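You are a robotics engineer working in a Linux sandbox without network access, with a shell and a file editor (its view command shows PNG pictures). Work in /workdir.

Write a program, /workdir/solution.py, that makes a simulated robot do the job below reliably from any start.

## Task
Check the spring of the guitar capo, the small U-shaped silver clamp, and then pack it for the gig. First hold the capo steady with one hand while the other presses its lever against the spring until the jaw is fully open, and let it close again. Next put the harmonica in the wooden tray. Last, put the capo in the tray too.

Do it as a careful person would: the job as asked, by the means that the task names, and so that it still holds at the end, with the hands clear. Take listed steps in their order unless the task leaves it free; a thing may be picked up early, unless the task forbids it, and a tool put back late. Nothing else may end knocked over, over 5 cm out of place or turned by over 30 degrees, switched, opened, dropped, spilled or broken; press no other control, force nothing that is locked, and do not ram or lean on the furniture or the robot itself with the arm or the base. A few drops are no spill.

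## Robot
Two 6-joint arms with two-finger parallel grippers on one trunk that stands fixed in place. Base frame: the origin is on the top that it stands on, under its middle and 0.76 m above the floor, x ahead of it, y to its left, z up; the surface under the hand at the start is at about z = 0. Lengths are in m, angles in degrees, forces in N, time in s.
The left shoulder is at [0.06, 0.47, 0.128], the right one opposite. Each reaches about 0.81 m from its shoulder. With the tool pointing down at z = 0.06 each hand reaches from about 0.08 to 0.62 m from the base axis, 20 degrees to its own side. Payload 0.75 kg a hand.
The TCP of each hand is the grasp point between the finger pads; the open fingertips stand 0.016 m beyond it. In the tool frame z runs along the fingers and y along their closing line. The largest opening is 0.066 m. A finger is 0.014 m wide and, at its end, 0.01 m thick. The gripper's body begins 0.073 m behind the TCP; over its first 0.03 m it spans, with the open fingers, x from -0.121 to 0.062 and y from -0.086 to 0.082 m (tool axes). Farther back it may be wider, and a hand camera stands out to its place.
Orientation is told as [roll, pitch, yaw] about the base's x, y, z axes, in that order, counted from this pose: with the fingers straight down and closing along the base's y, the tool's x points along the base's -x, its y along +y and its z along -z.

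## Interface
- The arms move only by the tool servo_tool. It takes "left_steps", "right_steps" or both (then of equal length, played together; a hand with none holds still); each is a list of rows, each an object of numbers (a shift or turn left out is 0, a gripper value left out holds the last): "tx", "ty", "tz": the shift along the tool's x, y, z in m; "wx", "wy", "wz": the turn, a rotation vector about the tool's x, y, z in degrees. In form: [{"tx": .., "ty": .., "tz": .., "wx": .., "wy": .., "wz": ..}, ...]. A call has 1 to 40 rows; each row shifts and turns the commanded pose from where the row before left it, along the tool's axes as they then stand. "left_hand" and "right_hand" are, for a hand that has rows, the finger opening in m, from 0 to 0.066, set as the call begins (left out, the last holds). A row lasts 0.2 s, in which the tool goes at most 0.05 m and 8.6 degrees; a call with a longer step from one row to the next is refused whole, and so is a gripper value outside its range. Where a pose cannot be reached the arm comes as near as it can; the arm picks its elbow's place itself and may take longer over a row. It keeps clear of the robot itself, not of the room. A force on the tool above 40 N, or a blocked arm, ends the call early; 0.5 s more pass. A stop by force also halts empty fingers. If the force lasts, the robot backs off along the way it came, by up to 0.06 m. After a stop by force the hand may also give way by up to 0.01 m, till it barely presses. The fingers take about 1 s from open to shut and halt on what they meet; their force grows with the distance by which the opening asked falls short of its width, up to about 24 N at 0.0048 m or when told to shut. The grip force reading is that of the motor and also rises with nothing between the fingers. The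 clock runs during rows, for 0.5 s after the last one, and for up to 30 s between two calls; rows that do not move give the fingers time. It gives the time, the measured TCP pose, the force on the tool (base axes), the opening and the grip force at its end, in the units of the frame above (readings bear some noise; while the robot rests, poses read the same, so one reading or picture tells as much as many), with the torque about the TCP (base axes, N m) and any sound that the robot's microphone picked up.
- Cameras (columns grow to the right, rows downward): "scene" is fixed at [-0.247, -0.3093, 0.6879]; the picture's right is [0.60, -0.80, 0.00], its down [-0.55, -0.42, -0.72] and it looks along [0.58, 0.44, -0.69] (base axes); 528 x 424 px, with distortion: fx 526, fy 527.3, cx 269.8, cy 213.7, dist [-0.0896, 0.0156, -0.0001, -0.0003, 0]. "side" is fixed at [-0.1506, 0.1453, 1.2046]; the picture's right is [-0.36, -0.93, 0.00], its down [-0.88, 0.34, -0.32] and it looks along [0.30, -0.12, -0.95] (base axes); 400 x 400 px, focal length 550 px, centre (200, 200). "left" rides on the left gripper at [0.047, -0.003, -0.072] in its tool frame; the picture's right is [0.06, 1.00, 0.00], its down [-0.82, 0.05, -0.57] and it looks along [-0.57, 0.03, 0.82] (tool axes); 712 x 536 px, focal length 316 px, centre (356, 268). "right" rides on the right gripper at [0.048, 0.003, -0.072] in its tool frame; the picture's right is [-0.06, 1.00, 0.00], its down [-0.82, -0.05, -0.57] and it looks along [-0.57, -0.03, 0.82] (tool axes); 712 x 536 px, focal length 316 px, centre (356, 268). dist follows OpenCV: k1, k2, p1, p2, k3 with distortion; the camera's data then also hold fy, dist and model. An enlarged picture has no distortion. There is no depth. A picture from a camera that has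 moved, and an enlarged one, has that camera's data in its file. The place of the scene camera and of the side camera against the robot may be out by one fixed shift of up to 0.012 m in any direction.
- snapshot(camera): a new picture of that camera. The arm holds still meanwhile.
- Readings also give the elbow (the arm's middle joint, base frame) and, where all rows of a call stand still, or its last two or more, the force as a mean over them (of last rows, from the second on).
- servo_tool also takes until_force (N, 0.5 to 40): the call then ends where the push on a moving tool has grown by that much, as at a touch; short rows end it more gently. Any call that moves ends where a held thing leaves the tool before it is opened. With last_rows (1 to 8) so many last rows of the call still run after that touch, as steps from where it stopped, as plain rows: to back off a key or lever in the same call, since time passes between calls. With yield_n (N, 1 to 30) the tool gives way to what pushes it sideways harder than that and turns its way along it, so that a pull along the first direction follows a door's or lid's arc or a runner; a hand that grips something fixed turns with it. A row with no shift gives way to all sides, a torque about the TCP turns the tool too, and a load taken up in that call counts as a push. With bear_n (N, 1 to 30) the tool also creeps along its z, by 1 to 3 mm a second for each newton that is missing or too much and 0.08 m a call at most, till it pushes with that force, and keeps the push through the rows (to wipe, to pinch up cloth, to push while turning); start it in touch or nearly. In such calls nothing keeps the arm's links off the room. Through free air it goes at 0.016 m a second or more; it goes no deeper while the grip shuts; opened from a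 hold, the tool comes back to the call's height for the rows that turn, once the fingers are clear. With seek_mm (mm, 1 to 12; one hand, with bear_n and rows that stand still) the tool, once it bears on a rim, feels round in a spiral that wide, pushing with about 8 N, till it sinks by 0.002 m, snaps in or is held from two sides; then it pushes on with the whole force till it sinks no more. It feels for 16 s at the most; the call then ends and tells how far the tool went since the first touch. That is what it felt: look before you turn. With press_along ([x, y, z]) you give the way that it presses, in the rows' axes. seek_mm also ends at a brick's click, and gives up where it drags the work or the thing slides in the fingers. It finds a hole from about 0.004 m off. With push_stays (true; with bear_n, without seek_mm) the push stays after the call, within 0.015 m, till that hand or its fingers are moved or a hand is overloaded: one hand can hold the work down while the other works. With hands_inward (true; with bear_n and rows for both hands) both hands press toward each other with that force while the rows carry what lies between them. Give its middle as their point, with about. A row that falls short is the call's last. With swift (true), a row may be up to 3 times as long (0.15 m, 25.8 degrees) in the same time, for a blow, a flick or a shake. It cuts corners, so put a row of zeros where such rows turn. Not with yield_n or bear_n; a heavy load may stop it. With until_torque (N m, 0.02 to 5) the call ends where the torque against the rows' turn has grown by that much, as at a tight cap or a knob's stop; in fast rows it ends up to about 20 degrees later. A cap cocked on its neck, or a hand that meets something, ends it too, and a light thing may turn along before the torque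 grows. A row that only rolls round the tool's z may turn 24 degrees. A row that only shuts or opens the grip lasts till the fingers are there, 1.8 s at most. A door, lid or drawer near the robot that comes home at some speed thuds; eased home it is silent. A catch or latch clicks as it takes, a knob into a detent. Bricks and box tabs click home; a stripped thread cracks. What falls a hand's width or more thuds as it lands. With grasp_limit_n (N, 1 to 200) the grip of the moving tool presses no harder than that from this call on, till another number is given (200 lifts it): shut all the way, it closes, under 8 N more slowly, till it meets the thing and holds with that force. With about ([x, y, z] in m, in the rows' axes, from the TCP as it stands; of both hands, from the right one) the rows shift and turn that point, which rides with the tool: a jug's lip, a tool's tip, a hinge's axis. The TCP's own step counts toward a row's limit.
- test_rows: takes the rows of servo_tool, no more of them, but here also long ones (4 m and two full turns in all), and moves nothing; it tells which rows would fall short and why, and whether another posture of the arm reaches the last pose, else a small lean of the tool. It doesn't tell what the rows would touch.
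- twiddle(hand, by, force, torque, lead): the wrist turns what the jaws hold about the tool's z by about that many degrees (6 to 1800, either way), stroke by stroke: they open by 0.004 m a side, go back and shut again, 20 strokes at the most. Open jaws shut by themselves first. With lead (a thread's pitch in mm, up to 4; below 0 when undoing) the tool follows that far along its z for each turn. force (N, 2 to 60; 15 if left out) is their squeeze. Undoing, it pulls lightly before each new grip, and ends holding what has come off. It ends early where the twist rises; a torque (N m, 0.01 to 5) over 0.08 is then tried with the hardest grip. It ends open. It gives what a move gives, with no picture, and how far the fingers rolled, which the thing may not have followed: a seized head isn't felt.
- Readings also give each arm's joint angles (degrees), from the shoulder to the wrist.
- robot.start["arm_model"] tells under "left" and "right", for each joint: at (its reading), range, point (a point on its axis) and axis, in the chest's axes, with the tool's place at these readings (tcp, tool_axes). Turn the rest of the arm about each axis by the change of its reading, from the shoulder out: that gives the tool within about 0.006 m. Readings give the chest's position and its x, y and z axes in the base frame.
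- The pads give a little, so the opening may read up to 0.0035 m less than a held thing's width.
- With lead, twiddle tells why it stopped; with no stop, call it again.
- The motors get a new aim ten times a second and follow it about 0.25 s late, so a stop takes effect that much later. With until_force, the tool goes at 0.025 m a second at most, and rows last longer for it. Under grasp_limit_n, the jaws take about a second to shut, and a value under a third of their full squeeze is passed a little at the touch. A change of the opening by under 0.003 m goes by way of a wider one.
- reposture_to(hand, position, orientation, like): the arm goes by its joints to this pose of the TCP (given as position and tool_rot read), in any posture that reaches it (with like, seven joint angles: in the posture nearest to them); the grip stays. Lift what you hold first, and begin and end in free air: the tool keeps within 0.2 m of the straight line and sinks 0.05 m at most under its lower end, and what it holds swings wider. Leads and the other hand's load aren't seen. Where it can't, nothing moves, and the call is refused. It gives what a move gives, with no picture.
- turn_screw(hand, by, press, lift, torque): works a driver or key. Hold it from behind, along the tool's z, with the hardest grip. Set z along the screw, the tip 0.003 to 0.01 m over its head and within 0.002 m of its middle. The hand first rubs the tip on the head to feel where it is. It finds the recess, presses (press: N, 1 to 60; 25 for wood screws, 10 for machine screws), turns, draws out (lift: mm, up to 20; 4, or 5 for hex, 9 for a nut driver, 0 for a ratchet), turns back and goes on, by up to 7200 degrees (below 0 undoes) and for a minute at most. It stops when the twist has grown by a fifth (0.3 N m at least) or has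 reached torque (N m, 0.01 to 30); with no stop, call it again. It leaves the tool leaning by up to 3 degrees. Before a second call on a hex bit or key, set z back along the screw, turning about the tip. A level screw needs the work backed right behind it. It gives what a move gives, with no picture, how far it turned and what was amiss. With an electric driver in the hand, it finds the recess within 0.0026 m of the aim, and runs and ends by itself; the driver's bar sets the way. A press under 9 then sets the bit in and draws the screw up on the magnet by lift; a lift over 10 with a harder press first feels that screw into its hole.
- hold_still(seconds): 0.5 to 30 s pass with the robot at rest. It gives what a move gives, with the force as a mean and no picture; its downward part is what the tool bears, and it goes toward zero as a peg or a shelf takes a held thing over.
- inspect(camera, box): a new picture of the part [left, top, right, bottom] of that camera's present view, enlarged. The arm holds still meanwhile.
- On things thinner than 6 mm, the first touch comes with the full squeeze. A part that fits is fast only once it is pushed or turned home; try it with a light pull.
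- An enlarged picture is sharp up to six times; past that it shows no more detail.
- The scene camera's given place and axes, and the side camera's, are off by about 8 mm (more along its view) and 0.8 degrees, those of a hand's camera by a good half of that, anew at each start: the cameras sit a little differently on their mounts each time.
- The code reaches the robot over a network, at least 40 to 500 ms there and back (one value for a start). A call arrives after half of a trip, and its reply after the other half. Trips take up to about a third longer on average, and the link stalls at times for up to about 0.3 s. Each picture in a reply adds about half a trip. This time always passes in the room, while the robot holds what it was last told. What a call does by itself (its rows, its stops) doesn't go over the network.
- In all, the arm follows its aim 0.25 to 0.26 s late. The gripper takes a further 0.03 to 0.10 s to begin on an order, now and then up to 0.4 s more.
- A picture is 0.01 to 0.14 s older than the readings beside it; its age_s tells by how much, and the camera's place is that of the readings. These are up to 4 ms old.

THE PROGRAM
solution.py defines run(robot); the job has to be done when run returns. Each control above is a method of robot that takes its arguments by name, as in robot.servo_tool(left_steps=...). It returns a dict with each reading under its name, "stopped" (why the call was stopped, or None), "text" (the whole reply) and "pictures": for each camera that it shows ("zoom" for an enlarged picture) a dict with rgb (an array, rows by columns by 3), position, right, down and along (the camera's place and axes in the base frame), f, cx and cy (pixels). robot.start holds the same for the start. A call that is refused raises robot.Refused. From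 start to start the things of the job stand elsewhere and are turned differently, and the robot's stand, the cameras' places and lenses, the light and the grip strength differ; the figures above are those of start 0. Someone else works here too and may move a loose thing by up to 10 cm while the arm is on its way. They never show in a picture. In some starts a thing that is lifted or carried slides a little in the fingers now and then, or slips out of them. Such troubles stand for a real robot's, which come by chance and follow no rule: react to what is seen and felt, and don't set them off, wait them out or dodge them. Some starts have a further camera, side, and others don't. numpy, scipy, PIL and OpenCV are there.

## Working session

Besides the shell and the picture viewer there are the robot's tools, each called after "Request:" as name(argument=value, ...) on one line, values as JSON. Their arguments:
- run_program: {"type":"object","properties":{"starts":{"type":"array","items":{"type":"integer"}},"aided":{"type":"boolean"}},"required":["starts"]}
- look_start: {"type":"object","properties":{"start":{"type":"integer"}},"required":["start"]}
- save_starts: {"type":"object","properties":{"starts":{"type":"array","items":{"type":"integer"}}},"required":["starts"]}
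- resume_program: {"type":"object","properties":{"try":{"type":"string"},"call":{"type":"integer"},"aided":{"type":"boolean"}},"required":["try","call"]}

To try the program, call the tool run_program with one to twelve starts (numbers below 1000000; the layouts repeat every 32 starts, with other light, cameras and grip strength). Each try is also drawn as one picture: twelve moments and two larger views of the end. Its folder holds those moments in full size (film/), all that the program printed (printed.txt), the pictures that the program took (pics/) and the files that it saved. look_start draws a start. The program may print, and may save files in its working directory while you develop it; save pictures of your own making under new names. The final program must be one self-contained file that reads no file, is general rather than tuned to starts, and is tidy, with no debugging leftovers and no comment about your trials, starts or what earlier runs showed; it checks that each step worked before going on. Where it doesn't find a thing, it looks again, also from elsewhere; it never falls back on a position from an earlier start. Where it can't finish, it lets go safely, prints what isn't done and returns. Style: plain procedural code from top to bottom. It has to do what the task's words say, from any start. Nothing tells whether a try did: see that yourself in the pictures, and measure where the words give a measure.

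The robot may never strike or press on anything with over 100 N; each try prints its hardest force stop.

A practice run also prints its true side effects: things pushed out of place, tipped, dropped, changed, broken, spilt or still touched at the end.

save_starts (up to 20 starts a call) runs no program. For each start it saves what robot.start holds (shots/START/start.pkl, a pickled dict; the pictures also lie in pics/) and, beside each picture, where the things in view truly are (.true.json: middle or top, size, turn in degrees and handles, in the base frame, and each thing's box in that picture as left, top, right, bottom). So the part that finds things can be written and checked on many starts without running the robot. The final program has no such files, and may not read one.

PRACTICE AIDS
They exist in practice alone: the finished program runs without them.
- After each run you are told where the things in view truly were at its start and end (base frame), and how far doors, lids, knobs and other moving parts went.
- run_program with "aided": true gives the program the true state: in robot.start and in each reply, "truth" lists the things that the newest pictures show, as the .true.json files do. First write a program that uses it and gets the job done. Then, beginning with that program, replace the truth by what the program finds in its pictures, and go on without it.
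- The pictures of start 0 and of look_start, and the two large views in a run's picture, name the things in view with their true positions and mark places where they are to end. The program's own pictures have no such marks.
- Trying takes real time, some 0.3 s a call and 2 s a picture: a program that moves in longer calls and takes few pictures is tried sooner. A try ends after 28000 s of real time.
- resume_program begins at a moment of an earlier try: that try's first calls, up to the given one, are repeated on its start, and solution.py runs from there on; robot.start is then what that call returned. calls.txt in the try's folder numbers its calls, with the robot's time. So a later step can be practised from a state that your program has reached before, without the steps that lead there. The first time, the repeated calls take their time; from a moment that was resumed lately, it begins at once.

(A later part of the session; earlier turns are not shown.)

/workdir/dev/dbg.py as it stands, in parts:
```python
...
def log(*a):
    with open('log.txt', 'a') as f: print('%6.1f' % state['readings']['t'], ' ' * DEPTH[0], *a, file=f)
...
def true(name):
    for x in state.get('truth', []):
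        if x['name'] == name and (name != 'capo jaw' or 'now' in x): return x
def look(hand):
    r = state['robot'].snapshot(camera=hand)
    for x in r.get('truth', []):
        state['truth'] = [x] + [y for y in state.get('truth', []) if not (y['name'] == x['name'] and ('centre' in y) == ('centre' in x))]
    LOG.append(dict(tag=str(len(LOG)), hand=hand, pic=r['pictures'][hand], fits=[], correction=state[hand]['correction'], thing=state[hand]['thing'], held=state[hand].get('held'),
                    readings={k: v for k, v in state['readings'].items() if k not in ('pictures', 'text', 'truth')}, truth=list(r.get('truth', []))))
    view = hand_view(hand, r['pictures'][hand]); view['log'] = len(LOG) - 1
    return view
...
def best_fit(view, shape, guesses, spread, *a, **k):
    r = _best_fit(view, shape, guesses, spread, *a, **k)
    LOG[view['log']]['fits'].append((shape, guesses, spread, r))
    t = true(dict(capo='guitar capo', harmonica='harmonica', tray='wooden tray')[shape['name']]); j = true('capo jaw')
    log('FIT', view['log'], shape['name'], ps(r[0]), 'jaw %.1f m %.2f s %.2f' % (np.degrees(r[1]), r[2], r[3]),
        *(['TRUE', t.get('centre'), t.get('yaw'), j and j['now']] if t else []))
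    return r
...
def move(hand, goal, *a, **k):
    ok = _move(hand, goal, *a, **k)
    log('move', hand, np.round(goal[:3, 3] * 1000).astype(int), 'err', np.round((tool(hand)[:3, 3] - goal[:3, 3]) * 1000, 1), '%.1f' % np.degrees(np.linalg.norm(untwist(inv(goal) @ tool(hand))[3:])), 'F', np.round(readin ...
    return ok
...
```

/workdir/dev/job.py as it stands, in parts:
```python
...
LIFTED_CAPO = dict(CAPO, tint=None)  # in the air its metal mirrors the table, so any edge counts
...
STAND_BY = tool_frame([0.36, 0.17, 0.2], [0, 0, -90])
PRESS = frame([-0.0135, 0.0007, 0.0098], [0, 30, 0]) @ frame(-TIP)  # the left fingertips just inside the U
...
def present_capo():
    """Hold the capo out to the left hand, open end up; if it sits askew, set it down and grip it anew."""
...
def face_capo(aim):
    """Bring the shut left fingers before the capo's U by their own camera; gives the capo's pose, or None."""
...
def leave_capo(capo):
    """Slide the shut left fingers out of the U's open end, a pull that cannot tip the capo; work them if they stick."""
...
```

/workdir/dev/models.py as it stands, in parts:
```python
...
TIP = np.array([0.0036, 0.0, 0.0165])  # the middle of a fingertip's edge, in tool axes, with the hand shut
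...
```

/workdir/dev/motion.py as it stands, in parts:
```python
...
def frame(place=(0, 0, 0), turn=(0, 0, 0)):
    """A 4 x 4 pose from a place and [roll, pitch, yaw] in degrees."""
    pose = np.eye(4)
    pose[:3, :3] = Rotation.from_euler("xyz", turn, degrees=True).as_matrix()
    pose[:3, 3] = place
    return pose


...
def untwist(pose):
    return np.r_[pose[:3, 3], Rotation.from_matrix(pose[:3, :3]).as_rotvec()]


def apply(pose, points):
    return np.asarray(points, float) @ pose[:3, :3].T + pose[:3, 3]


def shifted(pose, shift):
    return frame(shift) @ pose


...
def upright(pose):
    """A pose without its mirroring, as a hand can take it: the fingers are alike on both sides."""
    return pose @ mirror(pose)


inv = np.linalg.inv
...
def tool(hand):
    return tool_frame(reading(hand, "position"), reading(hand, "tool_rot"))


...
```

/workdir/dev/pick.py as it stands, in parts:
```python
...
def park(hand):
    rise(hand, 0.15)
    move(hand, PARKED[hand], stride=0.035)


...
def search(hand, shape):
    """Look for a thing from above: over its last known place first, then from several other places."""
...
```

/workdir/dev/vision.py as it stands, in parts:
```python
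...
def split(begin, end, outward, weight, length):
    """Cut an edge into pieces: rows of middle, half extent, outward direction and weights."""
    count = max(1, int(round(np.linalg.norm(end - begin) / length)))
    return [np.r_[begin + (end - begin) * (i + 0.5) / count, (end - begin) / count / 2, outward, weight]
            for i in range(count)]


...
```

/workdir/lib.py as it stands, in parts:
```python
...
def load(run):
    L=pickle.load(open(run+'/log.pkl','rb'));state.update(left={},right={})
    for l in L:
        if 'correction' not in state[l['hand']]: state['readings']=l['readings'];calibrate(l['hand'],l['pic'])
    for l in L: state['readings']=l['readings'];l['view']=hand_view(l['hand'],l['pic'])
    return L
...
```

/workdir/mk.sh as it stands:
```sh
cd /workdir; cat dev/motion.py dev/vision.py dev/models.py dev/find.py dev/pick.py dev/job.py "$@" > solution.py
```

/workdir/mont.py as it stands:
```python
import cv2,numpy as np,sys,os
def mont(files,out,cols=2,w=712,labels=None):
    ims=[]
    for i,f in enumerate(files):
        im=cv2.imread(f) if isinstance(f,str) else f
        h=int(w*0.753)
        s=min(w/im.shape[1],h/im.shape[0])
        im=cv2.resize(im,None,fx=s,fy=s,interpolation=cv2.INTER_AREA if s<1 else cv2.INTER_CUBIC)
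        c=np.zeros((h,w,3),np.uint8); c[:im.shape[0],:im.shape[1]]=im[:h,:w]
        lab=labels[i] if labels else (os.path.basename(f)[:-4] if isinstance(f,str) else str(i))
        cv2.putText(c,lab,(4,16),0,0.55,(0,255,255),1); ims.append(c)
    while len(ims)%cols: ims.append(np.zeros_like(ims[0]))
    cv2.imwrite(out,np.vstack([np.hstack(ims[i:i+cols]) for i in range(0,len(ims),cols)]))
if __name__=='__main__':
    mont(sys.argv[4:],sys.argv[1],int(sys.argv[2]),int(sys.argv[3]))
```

```bash
cd /workdir; grep -n "harmonica" runs/033_start12/log.txt | head -40; cat v.py; cat t34.py; cat rep.py; cat pr.py
```

```text
160: 299.4  > pack left harmonica ..
161: 299.4   > pick_up left harmonica
162: 299.4    > search left harmonica
164: 306.7     FIT 17 harmonica (193.7 137.7 4.7 | 0.1 0.0 -178.5) jaw -0.0 m 0.51 s 0.92 TRUE [0.096, 0.249, 0.011] -54.0 -0.0
166: 311.2     FIT 18 harmonica (541.4 408.7 -0.4 | 0.1 -0.3 89.7) jaw 0.0 m 0.73 s 0.68 TRUE [0.096, 0.249, 0.011] -54.0 -0.0
168: 311.2    > choose_grip left harmonica
170: 311.2    > come_down left harmonica (-3.6 0.0 24.5 | 180.0 0.0 -0.0)
173: 325.1     FIT 19 harmonica (520.7 381.3 13.2 | 0.5 1.1 96.5) jaw -0.0 m 0.55 s 1.00 TRUE [0.096, 0.249, 0.011] -54.0 -0.0
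174: 325.1     FIT 19 harmonica (540.7 400.4 -1.2 | -0.1 0.3 94.2) jaw 0.0 m 0.43 s 1.00 TRUE [0.096, 0.249, 0.011] -54.0 -0.0
177: 329.0    > search left harmonica
181: 336.6     FIT 20 harmonica (522.6 379.8 -16.5 | 0.1 -0.7 92.3) jaw -0.0 m 0.70 s 1.00 TRUE [0.096, 0.249, 0.011] -54.0 -0.0
183: 342.9     FIT 21 harmonica (147.6 470.5 2.6 | 0.0 -0.1 92.2) jaw -0.0 m 0.50 s 0.87 TRUE [0.096, 0.249, 0.011] -54.0 -0.0
185: 347.5     FIT 22 harmonica (540.3 408.2 0.4 | 0.2 -0.4 89.3) jaw -0.0 m 0.73 s 0.68 TRUE [0.096, 0.249, 0.011] -54.0 -0.0
187: 347.5    > choose_grip left harmonica
189: 347.5    > come_down left harmonica (-3.6 0.0 24.5 | 180.0 0.0 -0.0)
192: 360.4     FIT 23 harmonica (520.9 381.6 13.5 | 0.3 1.2 96.5) jaw -0.0 m 0.55 s 1.00 TRUE [0.096, 0.249, 0.011] -54.0 -0.0
193: 360.4     FIT 23 harmonica (541.0 400.1 -1.7 | -0.1 0.2 93.9) jaw -0.0 m 0.44 s 1.00 TRUE [0.096, 0.249, 0.011] -54.0 -0.0
196: 364.1    > search left harmonica
200: 371.5     FIT 24 harmonica (522.5 379.2 -16.7 | -0.1 -0.9 92.3) jaw 0.0 m 0.69 s 1.00 TRUE [0.096, 0.249, 0.011] -54.0 -0.0
202: 377.4     FIT 25 harmonica (199.7 110.2 10.1 | -0.4 0.2 2.1) jaw -0.0 m 0.71 s 0.83 TRUE [0.096, 0.249, 0.011] -54.0 -0.0
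204: 381.3     FIT 26 harmonica (541.1 408.4 -0.0 | 0.3 -0.4 89.5) jaw 0.0 m 0.74 s 0.68 TRUE [0.096, 0.249, 0.011] -54.0 -0.0
206: 381.3    > choose_grip left harmonica
208: 381.3    > come_down left harmonica (-3.6 0.0 24.5 | 180.0 0.0 -0.0)
211: 393.4     FIT 27 harmonica (520.8 381.2 13.6 | 0.4 1.0 96.4) jaw 0.0 m 0.55 s 1.00 TRUE [0.096, 0.249, 0.011] -54.0 -0.0
212: 393.4     FIT 27 harmonica (539.8 410.0 -6.3 | 0.1 0.1 93.2) jaw 0.0 m 0.48 s 1.00 TRUE [0.096, 0.249, 0.011] -54.0 -0.0
215: 397.2    > search left harmonica
219: 404.7     FIT 28 harmonica (522.5 379.5 -16.5 | 0.1 -0.8 92.3) jaw -0.0 m 0.68 s 1.00 TRUE [0.096, 0.249, 0.011] -54.0 -0.0
221: 410.6     FIT 29 harmonica (197.2 134.5 -1.2 | 0.1 -0.3 -178.9) jaw -0.0 m 0.51 s 0.88 TRUE [0.096, 0.249, 0.011] -54.0 -0.0
223: 414.5     FIT 30 harmonica (540.7 408.6 -0.0 | 0.0 -0.3 89.6) jaw -0.0 m 0.74 s 0.72 TRUE [0.096, 0.249, 0.011] -54.0 -0.0
225: 414.5    > choose_grip left harmonica
227: 414.5    > come_down left harmonica (-3.6 0.0 24.5 | 180.0 0.0 -0.0)
231: 428.6     FIT 31 harmonica (520.7 380.7 12.2 | 0.5 1.2 96.7) jaw -0.0 m 0.55 s 1.00 TRUE [0.096, 0.249, 0.011] -54.0 -0.0
232: 428.6     FIT 31 harmonica (528.9 402.7 4.3 | -0.0 -0.1 92.6) jaw -0.0 m 0.45 s 1.00 TRUE [0.096, 0.249, 0.011] -54.0 -0.0
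235: 432.4    > search left harmonica
238: 438.3     FIT 32 harmonica (522.4 379.9 -16.0 | 0.0 -0.8 92.3) jaw -0.0 m 0.69 s 1.00 TRUE [0.096, 0.249, 0.011] -54.0 -0.0
240: 444.1     FIT 33 harmonica (197.8 136.1 2.0 | -0.1 -0.2 1.6) jaw -0.0 m 0.52 s 0.88 TRUE [0.096, 0.249, 0.011] -54.0 -0.0
242: 448.1     FIT 34 harmonica (541.2 408.6 0.3 | 0.0 -0.2 89.4) jaw -0.0 m 0.74 s 0.68 TRUE [0.096, 0.249, 0.011] -54.0 -0.0
244: 448.1    > choose_grip left harmonica
246: 448.1    > come_down left harmonica (-3.6 0.0 24.5 | 180.0 0.0 -0.0)
249: 460.2     FIT 35 harmonica (520.8 381.2 13.5 | 0.4 1.1 96.6) jaw -0.0 m 0.55 s 1.00 TRUE [0.096, 0.249, 0.011] -54.0 -0.0
import sys
exec(open('lib.py').read())
L=load2(sys.argv[1]); idx=eval(sys.argv[2]) if len(sys.argv)>2 else range(len(L))
cols=int(sys.argv[3]) if len(sys.argv)>3 else 2; w=int(sys.argv[4]) if len(sys.argv)>4 else 712
mont([drawfit(L[i]) for i in idx],'pics/m.png',cols,w,[f"{i%len(L)} {L[i]['hand']}" for i in idx])
import sys
exec(open('lib.py').read())
ims=[];lab=[]
for a in sys.argv[1:]:
    run,idx=a.split(':');L=load2('runs/'+run)
    for i in eval(idx):
        l=L[i];v=l['view'];im=None
        r=max(l['fits'],key=lambda f:f[3][2]);sh=r[0];r=r[3]
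        im=draw(l['pic']['rgb'],v,r[0],block_edges(sh,apply(inv(r[0]),v['camera'][:3,3]),r[1]),k=2,gamma=.6)
        im=draw(None,v,tool_of(l['readings'],l['hand']),finger_edges(l['readings'][l['hand']+'_opening']),(0,0,255),k=2,im=im)
        ims.append(im[20:620,412:1012]);lab.append(run+' %d'%i)
    print(run,[np.round(untwist(state[h]['correction'])*[1e3,1e3,1e3,57,57,57],1) for h in ('left','right')])
mont(ims,'pics/m.png',4,390,lab)
import sys,glob,re,os
for d in sorted(glob.glob('runs/%s_*'%sys.argv[1]),key=lambda x:int(x.split('start')[1])):
    if not os.path.exists(d+'/log.txt'): continue
    T=open(d+'/log.txt').read().split('\n');c=lambda k:sum(k in l for l in T)
    print(d,'| t',T[-2].split()[0],'search',c('> search'),'downF',c('< come_down False'),'enter',c('> enter_capo'),'enterF',c('< enter_capo None'),'trayF',c('< tray_is_there False'),'setdown',c('> set_down'),'seenF',c('< seen_in_tray None'),'jaw',[l.split()[-1][:4] for l in T if '< jaw_angle' in l])
    m={}
    for l in T:
        r=re.search(r'FIT \d+ (\w+).* m ([\d.]+) s ([\d.]+)',l)
        if r: m.setdefault(r[1],[]).append(r[2][1:] if r[2][0]=='0' else '1')
    print('   m',*['%s:%s'%(k[0],' '.join(sorted(v)[:3])) for k,v in m.items()],'| in tray',*[' '.join(l.split()[3:5]+l.split()[-1:]) for l in T if '< seen_in_tray (' in l])
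    on=False;w=[]
    for l in T:
        if '> press_lever' in l: on=True
        if on and 'fingers left' in l: w.append((float(l.split()[3]),float(l.split()[4])))
        if '< press_lever' in l:
            on=False
            if w: print('   press first %.1f max %.1f/%.1f last %.1f/%.1f'%tuple(1e3*x for x in (w[0][1],max(w)[1],max(w)[0],w[-2][1],w[-2][0])),end='')
            w=[]
    h=[(l.split()[0],re.findall(r'[-\d.]+',l.split('held (')[1])) for l in T if '< measure_held' in l]
    print('  held x/z/tilt',*['%.0f/%.0f/%.0f'%(float(v[0]),float(v[2]),float(v[4])) for t,v in h])
    for l in T:
        if 'STOPPED' in l: print('   ',' '.join(l.split())[:110])
import sys,re
for d in sys.argv[1:]:
    on=ent=False;print('==',d)
    for l in open('runs/'+d+'/log.txt'):
        if '> enter_capo' in l: ent=True;print(l.split()[0],end=' ');R0=None
        if '< enter_capo' in l: ent=False;print(l.split()[-1])
        if '> leave_capo' in l: ent=True;R0=None;print('    leave',end=' ')
        if '< leave_capo' in l: ent=False;print()
        if ent and 'move left' in l:
            e=[float(x) for x in re.search(r'err \[(.*?)\]',l)[1].split()]
            y=re.search(r'left \[(.*?)\]',l)[1].split()[1]
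            print('%s(%.0f %.0f %.0f)'%(y,*e) if R0 is None or abs(int(y)-R0)>8 and int(y)<R0 else '.',end=' ');R0=int(y)
        if '> press_lever' in l: on=True;print('    ',end='')
        if on and 'fingers left' in l: print('%.0f/%.0f'%tuple(1e3*float(x) for x in l.split()[3:5]),end=' ')
        if on and 'SOUND' in l: print('THUD',end=' ')
        if on and 'WATCH' in l: print('T='+l.split()[-1],end=' ')
        if on and '< jaw' in l: print('A='+l.split()[-1][:4],end=' ')
        if 'STOPPED' in l: print('STOP',l.split()[0],end=' ')
        if '< face_capo None' in l: print(l.split()[0],'FACE None')
        if '< press_lever' in l: on=False;print()
```

```bash
cd /workdir; cat lib.py; python v.py runs/033_start12 "[17,18,19,21]" 2 712
```

```text
import pickle,glob,os,time
for _f in ('motion','vision','models','find','pick','job'):
    if os.path.exists(f'/workdir/dev/{_f}.py'): exec(open(f'/workdir/dev/{_f}.py').read())
np.set_printoptions(precision=4,suppress=True,linewidth=200)
from mont import mont
def draw(rgb,view,pose,pieces,col=(0,255,0),k=1,im=None,gamma=0.7):
    if im is None: im=cv2.resize((255*(rgb[...,::-1]/255.)**gamma).astype(np.uint8),None,fx=k,fy=k,interpolation=cv2.INTER_CUBIC)
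    a=(project(view,apply(pose,pieces[:,:3]-0.6*pieces[:,3:6]))+.5)*k-.5;b=(project(view,apply(pose,pieces[:,:3]+0.6*pieces[:,3:6]))+.5)*k-.5
    for p,q in zip(a,b): cv2.line(im,tuple(np.int32(np.clip(p,-1e4,1e4)*16).tolist()),tuple(np.int32(np.clip(q,-1e4,1e4)*16).tolist()),col,1,cv2.LINE_AA,4)
    return im
def crop(im,c,r):
    im=cv2.copyMakeBorder(im,r,r,r,r,0);u=int(np.clip(c[0],0,im.shape[1]-2*r));v=int(np.clip(c[1],0,im.shape[0]-2*r));return im[v:v+2*r,u:u+2*r]
def tool_of(r,h): return tool_frame(r[h+'_position'],r[h+'_tool_rot'])
def load(run):
    L=pickle.load(open(run+'/log.pkl','rb'));state.update(left={},right={})
    for l in L:
        if 'correction' not in state[l['hand']]: state['readings']=l['readings'];calibrate(l['hand'],l['pic'])
    for l in L: state['readings']=l['readings'];l['view']=hand_view(l['hand'],l['pic'])
    return L
def tr(l,name):
    for x in l['truth']:
        if x['name']==name and 'centre' in x: return frame(x['centre'][:2]+[0],[0,0,x['yaw']])
NAMES={'capo':'guitar capo','harmonica':'harmonica','tray':'wooden tray'}
def show(l,shape,pose,angle=0,r=110,k=2,col=(0,255,0)):
    v=l['view'];p=block_edges(shape,apply(inv(pose),v['camera'][:3,3]),angle)
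    im=draw(l['pic']['rgb'],v,pose,p,col,k);return crop(im,project(v,pose[:3,3])*k,r*k)
def load2(run):
    L=pickle.load(open(run+'/log.pkl','rb'));state.update(left={},right={})
    for l in L:
        if l['pic']['rgb'].ndim<3: l['pic']['rgb']=cv2.imdecode(l['pic']['rgb'],1)
    for l in L: state['readings']=l['readings'];state[l['hand']]['correction']=l['correction'];l['view']=hand_view(l['hand'],l['pic'])
    return L
def drawfit(l,k=1,gamma=.6,best=None):
    v=l['view'];im=cv2.resize((255*(l['pic']['rgb'][...,::-1]/255.)**gamma).astype(np.uint8),None,fx=k,fy=k,interpolation=cv2.INTER_CUBIC)
    if l['fits']:
      for sh,_,_,r in l['fits']:
        im=draw(None,v,r[0],block_edges(sh,apply(inv(r[0]),v['camera'][:3,3]),r[1]),k=k,im=im)
    return im
```

View /workdir/pics/m.png

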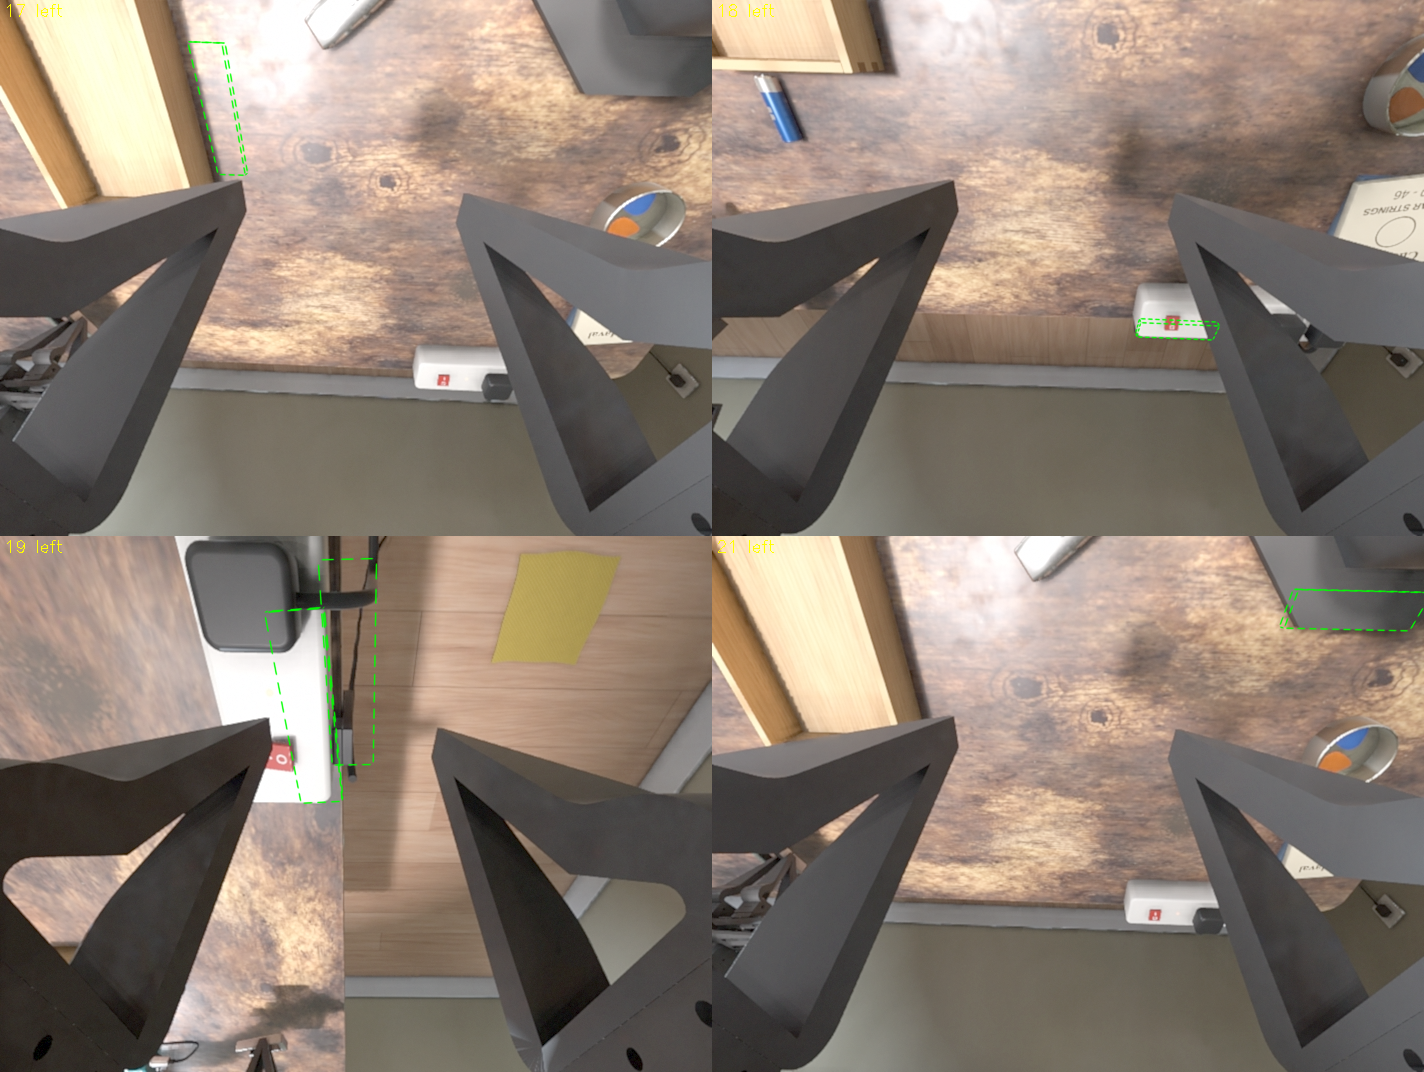

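```bash
cd /workdir; cat tru.py; ls shots | head -40; python - <<'E'
import json,glob
for s in range(32):
    d={}
    for f in glob.glob(f'shots/{s}/pics/*.true.json'):
        j=json.load(open(f))
        j=j if isinstance(j,list) else j.get('things',j)
        for x in j:
            if 'centre' in x or 'middle' in x: d[x['name']]=x
    print(s,*[(k[:6],v.get('centre')[:2],v.get('yaw')) for k,v in sorted(d.items()) if k in('harmonica','guitar capo','wooden tray')])
E
```

```text
import json,glob,numpy as np
def truth(s):
    d={}
    for f in glob.glob(f'/workdir/shots/{s}/pics/*.true.json'):
      for t in json.load(open(f))['things']:
        if 'centre' in t: d.setdefault(t['name'],t)
    return d
0
1
10
11
12
13
14
15
16
17
18
19
2
20
21
22
23
24
25
26
27
28
29
3
30
31
4
5
6
7
8
9
0 ('guitar', [0.336, -0.143], -36.0) ('harmon', [0.209, 0.177], 50.0) ('wooden', [0.17, 0.03], 0.0)
1 ('guitar', [0.468, -0.086], 108.0) ('harmon', [0.155, 0.224], 52.0) ('wooden', [0.22, 0.03], 0.0)
2 ('guitar', [0.446, -0.025], 103.0) ('harmon', [0.159, 0.352], -70.0) ('wooden', [0.22, 0.08], 0.0)
3 ('guitar', [0.445, -0.07], 54.0) ('harmon', [0.165, 0.334], 173.0) ('wooden', [0.17, 0.08], 0.0)
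4 ('guitar', [0.337, -0.09], 43.0) ('harmon', [0.368, 0.236], 19.0)
5 ('guitar', [0.29, -0.111], -60.0) ('harmon', [0.139, 0.301], -152.0) ('wooden', [0.17, 0.03], 0.0)
6 ('guitar', [0.384, -0.078], -34.0) ('harmon', [0.178, 0.319], -17.0) ('wooden', [0.22, 0.03], 0.0)
7 ('guitar', [0.374, -0.029], -170.0) ('harmon', [0.249, 0.231], -137.0) ('wooden', [0.17, 0.08], 0.0)
8 ('guitar', [0.388, -0.003], -19.0) ('harmon', [0.19, 0.235], 30.0) ('wooden', [0.17, 0.03], 0.0)
9 ('guitar', [0.408, -0.151], -87.0) ('harmon', [0.257, 0.301], 102.0) ('wooden', [0.17, 0.03], 0.0)
10 ('guitar', [0.393, -0.214], -124.0) ('harmon', [0.278, 0.258], 58.0) ('wooden', [0.17, 0.03], 0.0)
11 ('guitar', [0.284, -0.117], 111.0) ('harmon', [0.235, 0.306], 108.0) ('wooden', [0.17, 0.03], 0.0)
12 ('guitar', [0.418, -0.18], -119.0) ('harmon', [0.096, 0.249], -54.0) ('wooden', [0.17, 0.03], 0.0)
13 ('guitar', [0.385, -0.005], -126.0) ('harmon', [0.24, 0.355], 117.0) ('wooden', [0.17, 0.08], 0.0)
14 ('guitar', [0.284, -0.05], -115.0) ('harmon', [0.099, 0.277], 134.0) ('wooden', [0.17, 0.08], 0.0)
15 ('guitar', [0.328, -0.237], 34.0) ('harmon', [0.177, 0.209], -48.0) ('wooden', [0.17, 0.03], 0.0)
16 ('guitar', [0.358, 0.004], -12.0) ('harmon', [0.168, 0.273], 73.0) ('wooden', [0.17, 0.08], 0.0)
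17 ('guitar', [0.399, 0.004], -113.0) ('harmon', [0.256, 0.232], 151.0) ('wooden', [0.17, 0.03], 0.0)
18 ('guitar', [0.374, -0.214], -61.0) ('harmon', [0.248, 0.129], -8.0) ('wooden', [0.17, 0.03], 0.0)
19 ('guitar', [0.387, -0.183], 82.0) ('harmon', [0.237, 0.384], 99.0) ('wooden', [0.22, 0.08], 0.0)
20 ('guitar', [0.388, -0.054], 63.0) ('harmon', [0.288, 0.238], -130.0) ('wooden', [0.17, 0.03], 0.0)
21 ('guitar', [0.427, -0.24], -14.0) ('harmon', [0.174, 0.23], 53.0) ('wooden', [0.22, 0.03], 0.0)
22 ('guitar', [0.384, -0.153], -1.0) ('harmon', [0.228, 0.314], -129.0) ('wooden', [0.17, 0.08], 0.0)
23 ('guitar', [0.491, -0.06], 160.0) ('harmon', [0.307, 0.154], -19.0) ('wooden', [0.22, 0.03], 0.0)
24 ('guitar', [0.385, -0.229], -138.0) ('harmon', [0.197, 0.268], -81.0) ('wooden', [0.22, -0.02], 0.0)
25 ('guitar', [0.386, -0.172], 108.0) ('harmon', [0.345, 0.161], -11.0) ('wooden', [0.22, 0.03], 0.0)
26 ('guitar', [0.355, -0.1], 169.0) ('harmon', [0.299, 0.302], 82.0) ('wooden', [0.17, 0.03], 0.0)
27 ('guitar', [0.424, -0.167], 146.0) ('harmon', [0.259, 0.17], 88.0) ('wooden', [0.22, -0.02], 0.0)
28 ('guitar', [0.357, -0.061], -59.0) ('harmon', [0.194, 0.294], -4.0) ('wooden', [0.17, 0.08], 0.0)
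29 ('guitar', [0.3, -0.121], 28.0) ('harmon', [0.176, 0.252], 0.0) ('wooden', [0.17, 0.03], 0.0)
30 ('guitar', [0.327, -0.183], -102.0) ('harmon', [0.172, 0.276], -17.0) ('wooden', [0.17, 0.03], 0.0)
31 ('guitar', [0.362, -0.129], 92.0) ('harmon', [0.238, 0.194], 135.0) ('wooden', [0.17, 0.03], 0.0)
```

```bash
cd /workdir; cat > t40.py <<'E'
import re,glob,numpy as np
for name in ('harmonica','capo'):
  for ctx in ('search','come_down','seen_in_tray'):
    good=[];bad=[]
    for d in sorted(glob.glob('runs/0[1-3]*')):
        if int(d[5:8])<18: continue
        try:T=open(d+'/log.txt').read().split('\n')
        except: continue
        on=False;per={}
        for l in T:
            if '> '+ctx in l: on=True
            if '< '+ctx in l: on=False
            r=re.search(r'FIT (\d+) '+name+r' \(([-\d.]+) ([-\d.]+) ([-\d.]+).* m ([\d.]+) s ([\d.]+) TRUE \[([-\d.]+), ([-\d.]+)',l)
            if on and r:
                i,x,y,z,m,s,tx,ty=map(float,r.groups())
                e=np.hypot(x-tx*1e3,y-ty*1e3)
                if i not in per or m>per[i][0]: per[i]=(m,s,e,d[5:].replace('start',''),int(i))
        for p in per.values(): (good if p[2]<35 else bad).append(p)
    print(name,ctx,len(good),len(bad))
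    print('  good',[(p[0],p[1],p[3],p[4]) for p in sorted(good)[:7]],'median',np.median([p[0] for p in good]))
    print('  bad',[(p[0],p[1],p[3],p[4]) for p in sorted(bad)[::-1] if not p[3].endswith('33_12')][:7])
E
python t40.py
```

```text
harmonica search 23 24
  good [(0.84, 0.5, '018_18', 16), (0.84, 0.63, '018_13', 13), (0.85, 0.79, '033_10', 17), (0.87, 1.0, '033_21', 18), (0.92, 1.0, '028_2', 50), (0.94, 0.62, '033_14', 19), (0.94, 1.0, '020_3', 13)] median 0.96
  bad [(0.73, 1.0, '033_14', 16)]
harmonica come_down 64 11
  good [(0.58, 1.0, '018_5', 22), (0.81, 1.0, '028_10', 18), (0.81, 1.0, '018_13', 15), (0.82, 1.0, '028_2', 52), (0.83, 1.0, '028_2', 53), (0.83, 1.0, '028_2', 51), (0.84, 1.0, '018_13', 16)] median 0.96
  bad [(0.58, 0.86, '033_14', 18), (0.4, 1.0, '018_23', 16), (0.27, 1.0, '033_10', 16)]
harmonica seen_in_tray 18 6
  good [(0.86, 1.0, '018_18', 44), (0.88, 1.0, '033_15', 23), (0.88, 1.0, '033_20', 24), (0.88, 1.0, '028_8', 27), (0.88, 1.0, '028_10', 25), (0.88, 1.0, '033_10', 26), (0.89, 1.0, '020_17', 23)] median 0.935
  bad [(0.8, 1.0, '018_18', 34), (0.75, 1.0, '018_18', 32), (0.73, 1.0, '018_18', 33)]
capo search 43 31
  good [(0.85, 1.0, '018_5', 0), (0.86, 0.72, '033_12', 4), (0.9, 0.96, '032_10', 0), (0.91, 0.68, '033_14', 1), (0.91, 0.96, '024_10', 1), (0.91, 1.0, '033_21', 2), (0.92, 0.68, '020_14', 0)] median 0.96
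  bad [(0.99, 1.0, '020_6', 5), (0.98, 1.0, '021_6', 14), (0.98, 1.0, '022_6', 4), (0.98, 1.0, '021_6', 10), (0.98, 1.0, '021_6', 24), (0.98, 1.0, '018_6', 15), (0.97, 1.0, '022_6', 0)]
capo come_down 162 4
  good [(0.26, 0.61, '018_18', 2), (0.8, 0.93, '022_6', 9), (0.81, 1.0, '020_6', 7), (0.82, 0.8, '022_6', 7), (0.82, 1.0, '022_6', 19), (0.82, 1.0, '018_6', 7), (0.82, 1.0, '020_6', 1)] median 0.93
  bad [(0.3, 1.0, '024_10', 3), (0.29, 1.0, '032_14', 2), (0.29, 0.94, '033_21', 4)]
capo seen_in_tray 21 0
  good [(0.89, 1.0, '018_13', 26), (0.95, 1.0, '018_5', 37), (0.95, 1.0, '024_9', 33), (0.95, 1.0, '020_3', 27), (0.96, 1.0, '033_15', 27), (0.96, 1.0, '033_14', 32), (0.96, 1.0, '018_18', 48)] median 0.97
  bad []
```

```bash
cd /workdir; python - <<'E'
from ed import *
E
cat ed.py; python pr.py 033_start10 033_start12 033_start14 033_start15 033_start16 033_start19 033_start20 033_start21; python rep.py 033 | grep "  m"
```

```text
def sub(f,*pairs):
    s=open(f).read()
    for a,b in pairs:
        assert s.count(a)==1,(f,a,s.count(a))
        s=s.replace(a,b)
    open(f,'w').write(s)
def between(f,a,b,new):
    s=open(f).read();i=s.index(a);j=s.index(b,i) if b else len(s);open(f,'w').write(s[:i]+new+s[j:])
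== 033_start10
114.3 -11(1 -0 0) . . -29(0 -0 2) . True
    8/4 14/9 20/15 23/18 THUD 27/19 A=25.3 19/14 16/13 12/7 8/7 0/0 8/4 0/0 
    leave -18(2 -0 1) 
== 033_start12
168.7 -11(2 -2 -1) . -29(8 6 2) . . . . -29(6 6 2) . . . . -29(7 6 3) . . . . -30(8 6 5) . . . -30(6 6 1) . . . . -29(4 4 0) . . . -29(4 4 1) . . . -30(0 -0 1) . True
    8/4 14/9 20/15 23/18 27/19 THUD A=28.1 19/14 16/13 12/7 8/8 0/0 8/4 0/0 
    leave -17(1 -1 -0) 
== 033_start14
115.7 -18(-0 -0 -1) -36(2 1 0) . True
    8/4 14/9 20/15 23/18 27/20 THUD 30/21 A=22.8 33/22 A=23.4 22/18 18/13 13/9 8/5 0/0 
    leave -24(-1 -1 -2) 
== 033_start15
104.5 -3(-0 -1 -1) -21(4 3 2) . . . . -22(-1 -1 4) . . True
    8/4 14/10 20/14 23/18 THUD 27/19 A=24.2 19/14 16/14 12/8 8/8 0/0 
    leave -10(0 1 -7) 
== 033_start16
110.1 -15(0 -0 -1) -32(6 6 4) . . . -34(5 3 3) . . . -34(-1 3 3) . True
    8/4 14/9 20/14 23/16 27/19 THUD 30/20 A=18.7 33/20 A=20.9 36/20 A=25.6 20/14 16/11 12/10 8/4 0/0 
    leave -25(-0 0 -5) 
== 033_start19
119.4 -19(0 1 -2) . -37(-2 -1 3) . True
    8/3 14/8 20/14 23/16 27/18 THUD 30/19 A=24.4 19/13 15/9 12/7 8/3 0/0 
    leave -27(0 0 -6) 
== 033_start20
106.1 -13(1 -1 1) . . -30(6 3 8) . . . -31(2 4 1) . . . . -31(0 3 2) . . -31(4 4 3) . . . -31(2 5 4) . . -31(2 3 3) . . . -31(3 4 4) . . -31(0 1 3) . True
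    8/4 14/10 20/15 23/17 27/19 THUD 30/20 A=27.4 20/16 16/14 12/8 8/7 0/0 
    leave -21(-0 -1 -3) 
== 033_start21
144.4 -11(-1 -1 -1) . -29(6 3 4) . . . -30(6 3 3) . . -30(-2 2 1) . True
    8/4 14/10 20/15 23/17 27/20 THUD 30/21 A=27.2 21/16 16/15 12/8 8/8 0/0 8/4 0/0 
    leave -18(0 -1 -2) 
   m t:.15 .84 .84 c:.71 .80 .86 h:.12 .27 .72 | in tray (-17.3 -10.3 33.5) (37.6 -37.0 11.0)
   m t:.90 .91 .91 c:.10 .20 .53 h:.43 .44 .44 | in tray
   m t:.00 .13 .85 c:.81 .85 .85 h:.46 .58 .68 | in tray (-34.9 -0.1 33.3) (32.0 -23.2 7.1)
   m t:.80 .80 .84 c:.78 .81 .83 h:.72 .74 .77 | in tray (-27.1 0.0 32.5) (35.4 -39.4 0.7)
   m t:.02 .07 .85 c:.69 .77 .78 h:.81 .86 .87 | in tray (-25.5 3.7 32.2) (50.2 -35.4 1.0)
   m t:.81 .81 .86 c:.84 .85 .85 h:.77 .85 .86 | in tray (-27.3 -5.8 32.9) (48.1 -20.7 -1.2)
   m t:.55 .73 .85 c:.78 .78 .81 h:.74 .77 .79 | in tray (-25.6 1.0 32.0) (35.6 -41.4 1.6)
   m t:.31 .63 .74 c:.06 .29 .61 h:.71 .74 .85 | in tray (-37.8 -13.7 32.2) (57.5 -12.7 79.8)
```

```bash
cd /workdir; for s in 12 20; do awk '/> face_capo/,/< enter_capo/' runs/033_start$s/log.txt | cut -c1-170 | sed 's/  */ /g' | awk '/FIT|held|fingers|left \[.* -(2[5-9]|3[0-9]) /'; done; python t34.py "033_start12:[10,11,12,13]" "033_start20:[7,8,9,10]"
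```

```text
 152.1 FIT 10 capo (376.4 -38.7 118.4 | 5.8 64.2 -83.5) jaw -0.0 m 0.98 s 0.87 TRUE [0.385, -0.041, 0.122] -76.0 -0.0
 161.6 fingers left 0.0000 0.0 22.1
 163.8 FIT 11 capo (377.6 -40.9 119.2 | 6.8 64.7 -83.0) jaw -0.0 m 0.98 s 0.84 TRUE [0.385, -0.041, 0.122] -76.0 -0.0
 168.7 FIT 12 capo (378.2 -41.4 119.1 | 6.9 65.1 -83.1) jaw -0.0 m 0.99 s 0.76 TRUE [0.385, -0.041, 0.122] -76.0 -0.0
 168.7 > measure_held right
 168.7 FIT 13 capo (396.9 -36.6 129.3 | -2.0 62.3 -91.7) jaw -0.0 m 0.98 s 0.50 TRUE [0.385, -0.041, 0.122] -76.0 -0.0
 168.7 FIT 13 capo (396.7 -36.7 128.8 | -1.7 59.4 -90.2) jaw 0.0 m 0.98 s 0.48 TRUE [0.385, -0.041, 0.122] -76.0 -0.0
 168.7 FIT 13 capo (396.9 -35.0 129.4 | -1.7 75.1 -91.5) jaw -0.0 m 0.97 s 0.52 TRUE [0.385, -0.041, 0.122] -76.0 -0.0
 168.7 FIT 13 capo (397.3 -40.2 129.2 | -0.7 45.1 -87.8) jaw -0.0 m 0.93 s 0.48 TRUE [0.385, -0.041, 0.122] -76.0 -0.0
 168.7 FIT 13 capo (396.9 -34.3 130.2 | -1.9 79.2 -91.9) jaw 0.0 m 0.95 s 0.52 TRUE [0.385, -0.041, 0.122] -76.0 -0.0
 168.7 < measure_held True held (11.0 14.1 21.5 | 179.3 -9.4 -179.2)
 177.9 move left [378 -29 141] err [7.7 6.1 2.3] 1.0 F [-9 18 5] open 0.0 R [ 8.7 -7.5 -1.4]
 187.4 move left [380 -29 140] err [6.2 6.3 2.1] 1.1 F [-10 20 5] open 0.0 R [ 8.2 -7.5 -1.4]
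 197.0 move left [377 -29 140] err [6.7 6.5 2.7] 1.1 F [-9 19 5] open 0.0 R [ 7.4 -7.3 -1.5]
 206.6 move left [378 -30 140] err [7.6 5.8 5.2] 1.1 F [-9 19 6] open 0.0 R [ 8. -8.2 -1.7]
 214.3 move left [381 -30 140] err [5.6 5.7 1.2] 0.8 F [-9 18 5] open 0.0 R [ 7.9 -7.3 -1.3]
 223.9 move left [375 -29 140] err [3.5 4.1 0.5] 0.3 F [-7 13 4] open 0.0 R [ 5.1 -5.1 -1. ]
 231.7 move left [380 -29 141] err [4. 4.3 0.9] 0.5 F [-11 19 4] open 0.0 R [ 7.9 -7.2 -0.7]
 239.3 move left [377 -30 140] err [ 0.2 -0. 1. ] 0.2 F [-9 11 3] open 0.0 R [ 1.6 -2. -0.6]
 241.2 move left [377 -30 141] err [-0. -0.2 0.3] 0.2 F [-6 6 4] open 0.0 R [ 1.6 -1.9 -0.5]
 90.2 FIT 8 capo (388.4 -40.8 131.7 | 8.0 70.2 -81.6) jaw -0.0 m 0.99 s 1.00 TRUE [0.387, -0.045, 0.134] -84.0 -0.0
 99.3 fingers left 0.0000 0.0 24.5
 101.4 FIT 9 capo (388.9 -40.4 131.9 | 6.4 70.4 -82.8) jaw -0.0 m 0.99 s 0.91 TRUE [0.387, -0.045, 0.135] -84.0 -0.0
 106.1 FIT 10 capo (388.6 -41.0 131.6 | 8.5 71.5 -81.6) jaw -0.0 m 0.97 s 0.74 TRUE [0.387, -0.045, 0.135] -84.0 -0.0
 106.1 > measure_held right
 106.1 FIT 11 capo (394.5 -39.4 142.2 | -2.5 71.7 -93.3) jaw 0.0 m 0.97 s 0.51 TRUE [0.387, -0.045, 0.135] -84.0 -0.0
 106.1 FIT 11 capo (394.3 -38.9 141.5 | -1.3 69.1 -90.6) jaw 0.0 m 0.96 s 0.49 TRUE [0.387, -0.045, 0.135] -84.0 -0.0
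 106.1 FIT 11 capo (394.4 -37.3 142.6 | -7.0 81.1 -97.1) jaw -0.0 m 0.96 s 0.51 TRUE [0.387, -0.045, 0.135] -84.0 -0.0
 106.1 FIT 11 capo (394.6 -37.8 140.2 | 1.0 43.4 -90.6) jaw -0.0 m 0.78 s 0.55 TRUE [0.387, -0.045, 0.135] -84.0 -0.0
 106.1 FIT 11 capo (394.0 -41.0 136.2 | -165.0 85.3 108.2) jaw 0.0 m 0.81 s 0.39 TRUE [0.387, -0.045, 0.135] -84.0 -0.0
 106.1 < measure_held True held (12.5 15.1 18.0 | -179.4 -0.6 -178.7)
 115.6 move left [388 -30 155] err [6.3 3.3 8.2] 1.1 F [-9 17 5] open 0.0 R [ 4.3 -5.5 5.4]
 122.8 move left [390 -31 154] err [2.2 4.5 0.8] 0.3 F [-10 16 2] open 0.0 R [ 3.1 -4.6 5.6]
 131.7 move left [387 -31 155] err [0.5 2.9 1.7] 0.2 F [-11 15 3] open 0.0 R [ 2.1 -3.5 5.9]
 136.9 move left [388 -31 155] err [4.5 4.3 3.3] 0.8 F [-8 15 2] open 0.0 R [ 3.5 -4.6 6.2]
 143.9 move left [391 -31 155] err [2. 4.7 3.6] 0.8 F [-8 16 3] open 0.0 R [ 2.9 -4.1 6.5]
 149.2 move left [386 -31 155] err [2. 3.1 3.3] 0.5 F [-10 15 3] open 0.0 R [ 1.8 -3.3 6.4]
 156.3 move left [390 -31 155] err [3.1 3.7 3.8] 0.7 F [-10 17 4] open 0.0 R [ 3.6 -4.8 6.4]
 161.6 move left [387 -31 155] err [0.1 1.3 3.2] 0.3 F [-10 12 2] open 0.0 R [-0.6 -1. 6.4]
 163.2 move left [387 -31 155] err [ 0.1 -0.1 0.9] 0.4 F [-9 10 4] open 0.0 R [-0.5 -1. 6.5]
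033_start12 [array([ 1.7,  5. ,  0.3, -0.2,  0.1,  0.3]), array([-3.1, -2.7, -6.1, -0.1, -0.1, -0.3])]
033_start20 [array([-3.9, -0.8, -5.8, -0.1, -0. ,  0.1]), array([ 2.4, -0.7,  2.8, -0.3, -0.1, -0.2])]
```

```bash
cd /workdir; cat dev/p13.py; grep -h "TEST\|ENTRY" runs/032_start10/log.txt | head -30 | cut -c1-150
```

```text
def shut():
    for _ in range(3):
        set_fingers('left', 0)
        if reading('left', 'finger_force') > 10: return
        log('SLACK'); set_fingers('left', 0.008)
def check_spring():
    park('left'); present_capo()
    for mode, psi in (('axial', 4), ('axial', 0), ('bar', 2)):
        aim = frame([-0.0145, 0, 0.008], [0, 30, psi]) @ frame(-TIP)
        steady('right')
        capo = face_capo(aim); holder = tool('right')[:3, 3]
        now = lambda: shifted(capo, tool('right')[:3, 3] - holder)
        tip = lambda: '(%.1f %.1f %.1f)' % tuple(1e3 * apply(inv(now()) @ tool('left'), TIP))
        at = lambda x, y, back=0: upright(now() @ frame([x / 1e3, y / 1e3, 0]) @ aim @ frame([0, 0, -back / 1e3]))
        for y in (0, -1.5, 1.5, -3, 3):
            out = []
            if mode == 'axial':
                settle('left', at(0, y, 15), 0.001, tries=4); out.append(tip())
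                goal = at(0, y); move('left', goal, stride=0.008); out.append(tip())
                for _ in range(2):
                    if apply(inv(now()) @ tool('left'), TIP)[2] > 0.005: break
                    set_fingers('left', 0.006); out.append('%.1f' % (1e3 * reading('left', 'opening'))); shut(); out.append(tip())
                if apply(inv(now()) @ tool('left'), TIP)[2] > 0.003:
                    move('left', at(-20, 0), stride=0.005); out.append('out ' + tip())
            else:
                settle('left', at(-19, y - 3, 15), 0.002, tries=2)
                settle('left', at(-19, y - 3), 0.0015, tries=3); out.append(tip())
                move('left', at(-19, y + 3)); out.append(tip())
                move('left', at(0, y + 2), stride=0.005); out.append(tip()); out.append('F%s' % np.round(reading('left', 'ft_force')))
                move('left', at(-20, 0), stride=0.005); out.append('out ' + tip())
            move('left', tool('left') @ frame([0, 0, -0.018]))
            look('right')
            log('ENTRY', mode, psi, y, *out, true('capo jaw')['now'])
            steady('right')
    return False
def let_go(): pass
def find_tray(h): pass
 114.5  ENTRY axial 4 0 (-22.6 -0.6 -5.1) (-19.2 -0.0 7.4) out (-32.6 -1.0 9.9) -0.0
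 137.5  ENTRY axial 4 -1.5 (-21.9 -2.4 -5.7) (-22.0 -2.5 2.5) 2.8 (-21.2 -3.0 2.6) 3.6 (-21.2 -3.3 2.7) -0.0
 152.9  ENTRY axial 4 1.5 (-21.6 1.6 -5.5) (-16.4 -0.1 7.7) out (-33.1 -0.2 9.3) -0.0
 175.5  ENTRY axial 4 -3 (-20.1 -4.4 -6.6) (-19.8 -5.3 1.5) 5.0 (-19.4 -5.9 1.6) 4.8 (-19.6 -6.1 1.6) -0.0
 196.1  ENTRY axial 4 3 (-21.7 3.0 -4.7) (-19.2 2.7 -0.7) 6.1 (-19.3 3.0 0.5) 5.6 (-18.5 3.1 0.8) -0.0
 248.3  ENTRY axial 0 0 (-20.1 -0.4 -5.4) (-14.3 -0.2 6.4) out (-31.4 0.4 7.8) -0.0
 267.8  ENTRY axial 0 -1.5 (-22.6 -1.5 -5.5) (-17.5 -0.8 1.4) 2.7 (-17.1 -2.9 1.2) 3.0 (-17.1 -2.8 1.3) -0.0
 283.3  ENTRY axial 0 1.5 (-19.7 0.7 -7.1) (-18.9 -0.4 9.2) out (-30.9 -0.2 8.8) -0.0
 303.3  ENTRY axial 0 -3 (-21.3 -3.8 -5.6) (-17.0 -1.7 1.3) 2.8 (-17.1 -2.8 1.2) 3.2 (-17.1 -3.0 1.0) -0.0
 326.1  ENTRY axial 0 3 (-19.9 1.5 -5.7) (-18.6 2.4 -1.6) 5.7 (-18.6 2.4 -1.0) 5.5 (-18.3 2.8 -0.4) -0.0
 380.4  ENTRY bar 2 0 (-34.8 -3.6 9.1) (-33.3 0.5 8.6) (-18.3 0.9 7.8) F[-8.  6.  3.] out (-31.8 0.2 8.0) -0.0
 396.3  ENTRY bar 2 -1.5 (-32.8 -4.4 8.1) (-33.6 0.7 8.4) (-16.2 0.8 8.3) F[ 1. -1.  5.] out (-30.0 0.7 6.6) -0.0
 414.1  ENTRY bar 2 1.5 (-31.6 -2.8 7.9) (-33.2 1.0 7.5) (-15.4 1.2 6.7) F[-3.  5.  4.] out (-29.2 1.0 7.6) -0.0
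 430.0  ENTRY bar 2 -3 (-31.8 -6.0 7.3) (-37.3 -0.8 8.8) (-18.3 -0.3 8.0) F[ 4. -0.  5.] out (-27.5 -0.0 7.2) -0.0
 447.4  ENTRY bar 2 3 (-33.7 -0.9 9.1) (-32.9 1.1 7.9) (-17.5 1.3 7.6) F[-4.  5.  5.] out (-26.6 1.3 8.5) -0.0
```

```bash
cd /workdir; cat > dev/p14.py <<'E'

def check_spring():
    present_capo()
    aim = PRESS
    capo = face_capo(aim)
    def relook(capo):
        capo, _, match, _ = best_fit(look("left"), LIFTED_CAPO, [capo], [0.002] * 3 + [0.03] * 3 + [1e-6], (0.25, 0.12, 0.06))
        return capo
    tip = lambda c: '(%.1f %.1f %.1f)' % tuple(1e3 * apply(inv(c) @ tool('left'), TIP))
    ang = lambda c: '[%.0f %.0f %.0f]' % tuple(np.degrees(untwist(inv(upright(c @ aim)) @ tool('left'))[3:]))
    for side in (0, -1, 1, -2, 2, -3, 3, 0):
        holder = tool('right')[:3, 3]
        now = lambda: shifted(capo, tool('right')[:3, 3] - holder)
        goal = lambda back: upright(now() @ frame([0, side / 1e3, 0]) @ aim) @ frame([0, 0, -back])
        for k in range(2):
            for _ in range(5):
                move("left", goal(0.018))
                miss = (inv(goal(0.018)) @ tool("left"))[:3, 3]
                if np.all(np.abs(miss) < [0.002, 0.0007, 0.002]): break
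            before = tip(now())
            capo = relook(now()); holder = tool('right')[:3, 3]
            if abs((inv(goal(0.018)) @ tool("left"))[1, 3]) < 0.0008: break
        out = [before, tip(capo), ang(capo)]
        move("left", goal(0), stride=0.008)
        short = (inv(goal(0)) @ tool("left"))[2, 3]
        out += ['->', tip(now()), tip(relook(now())), 'IN' if short > -0.0055 else 'no', '%.1f' % (short * 1e3)]
        if short > -0.0075: leave_capo(now())
        move('left', tool('left') @ frame([0, 0, -0.018]))
        log('ENTRY', side, *out)
    move("left", STAND_BY, stride=0.035)
    return False
def let_go(): pass
def find_tray(h): park('left')
E
sh mk.sh dev/dbg.py dev/p14.py
```

```text
(no output)
```

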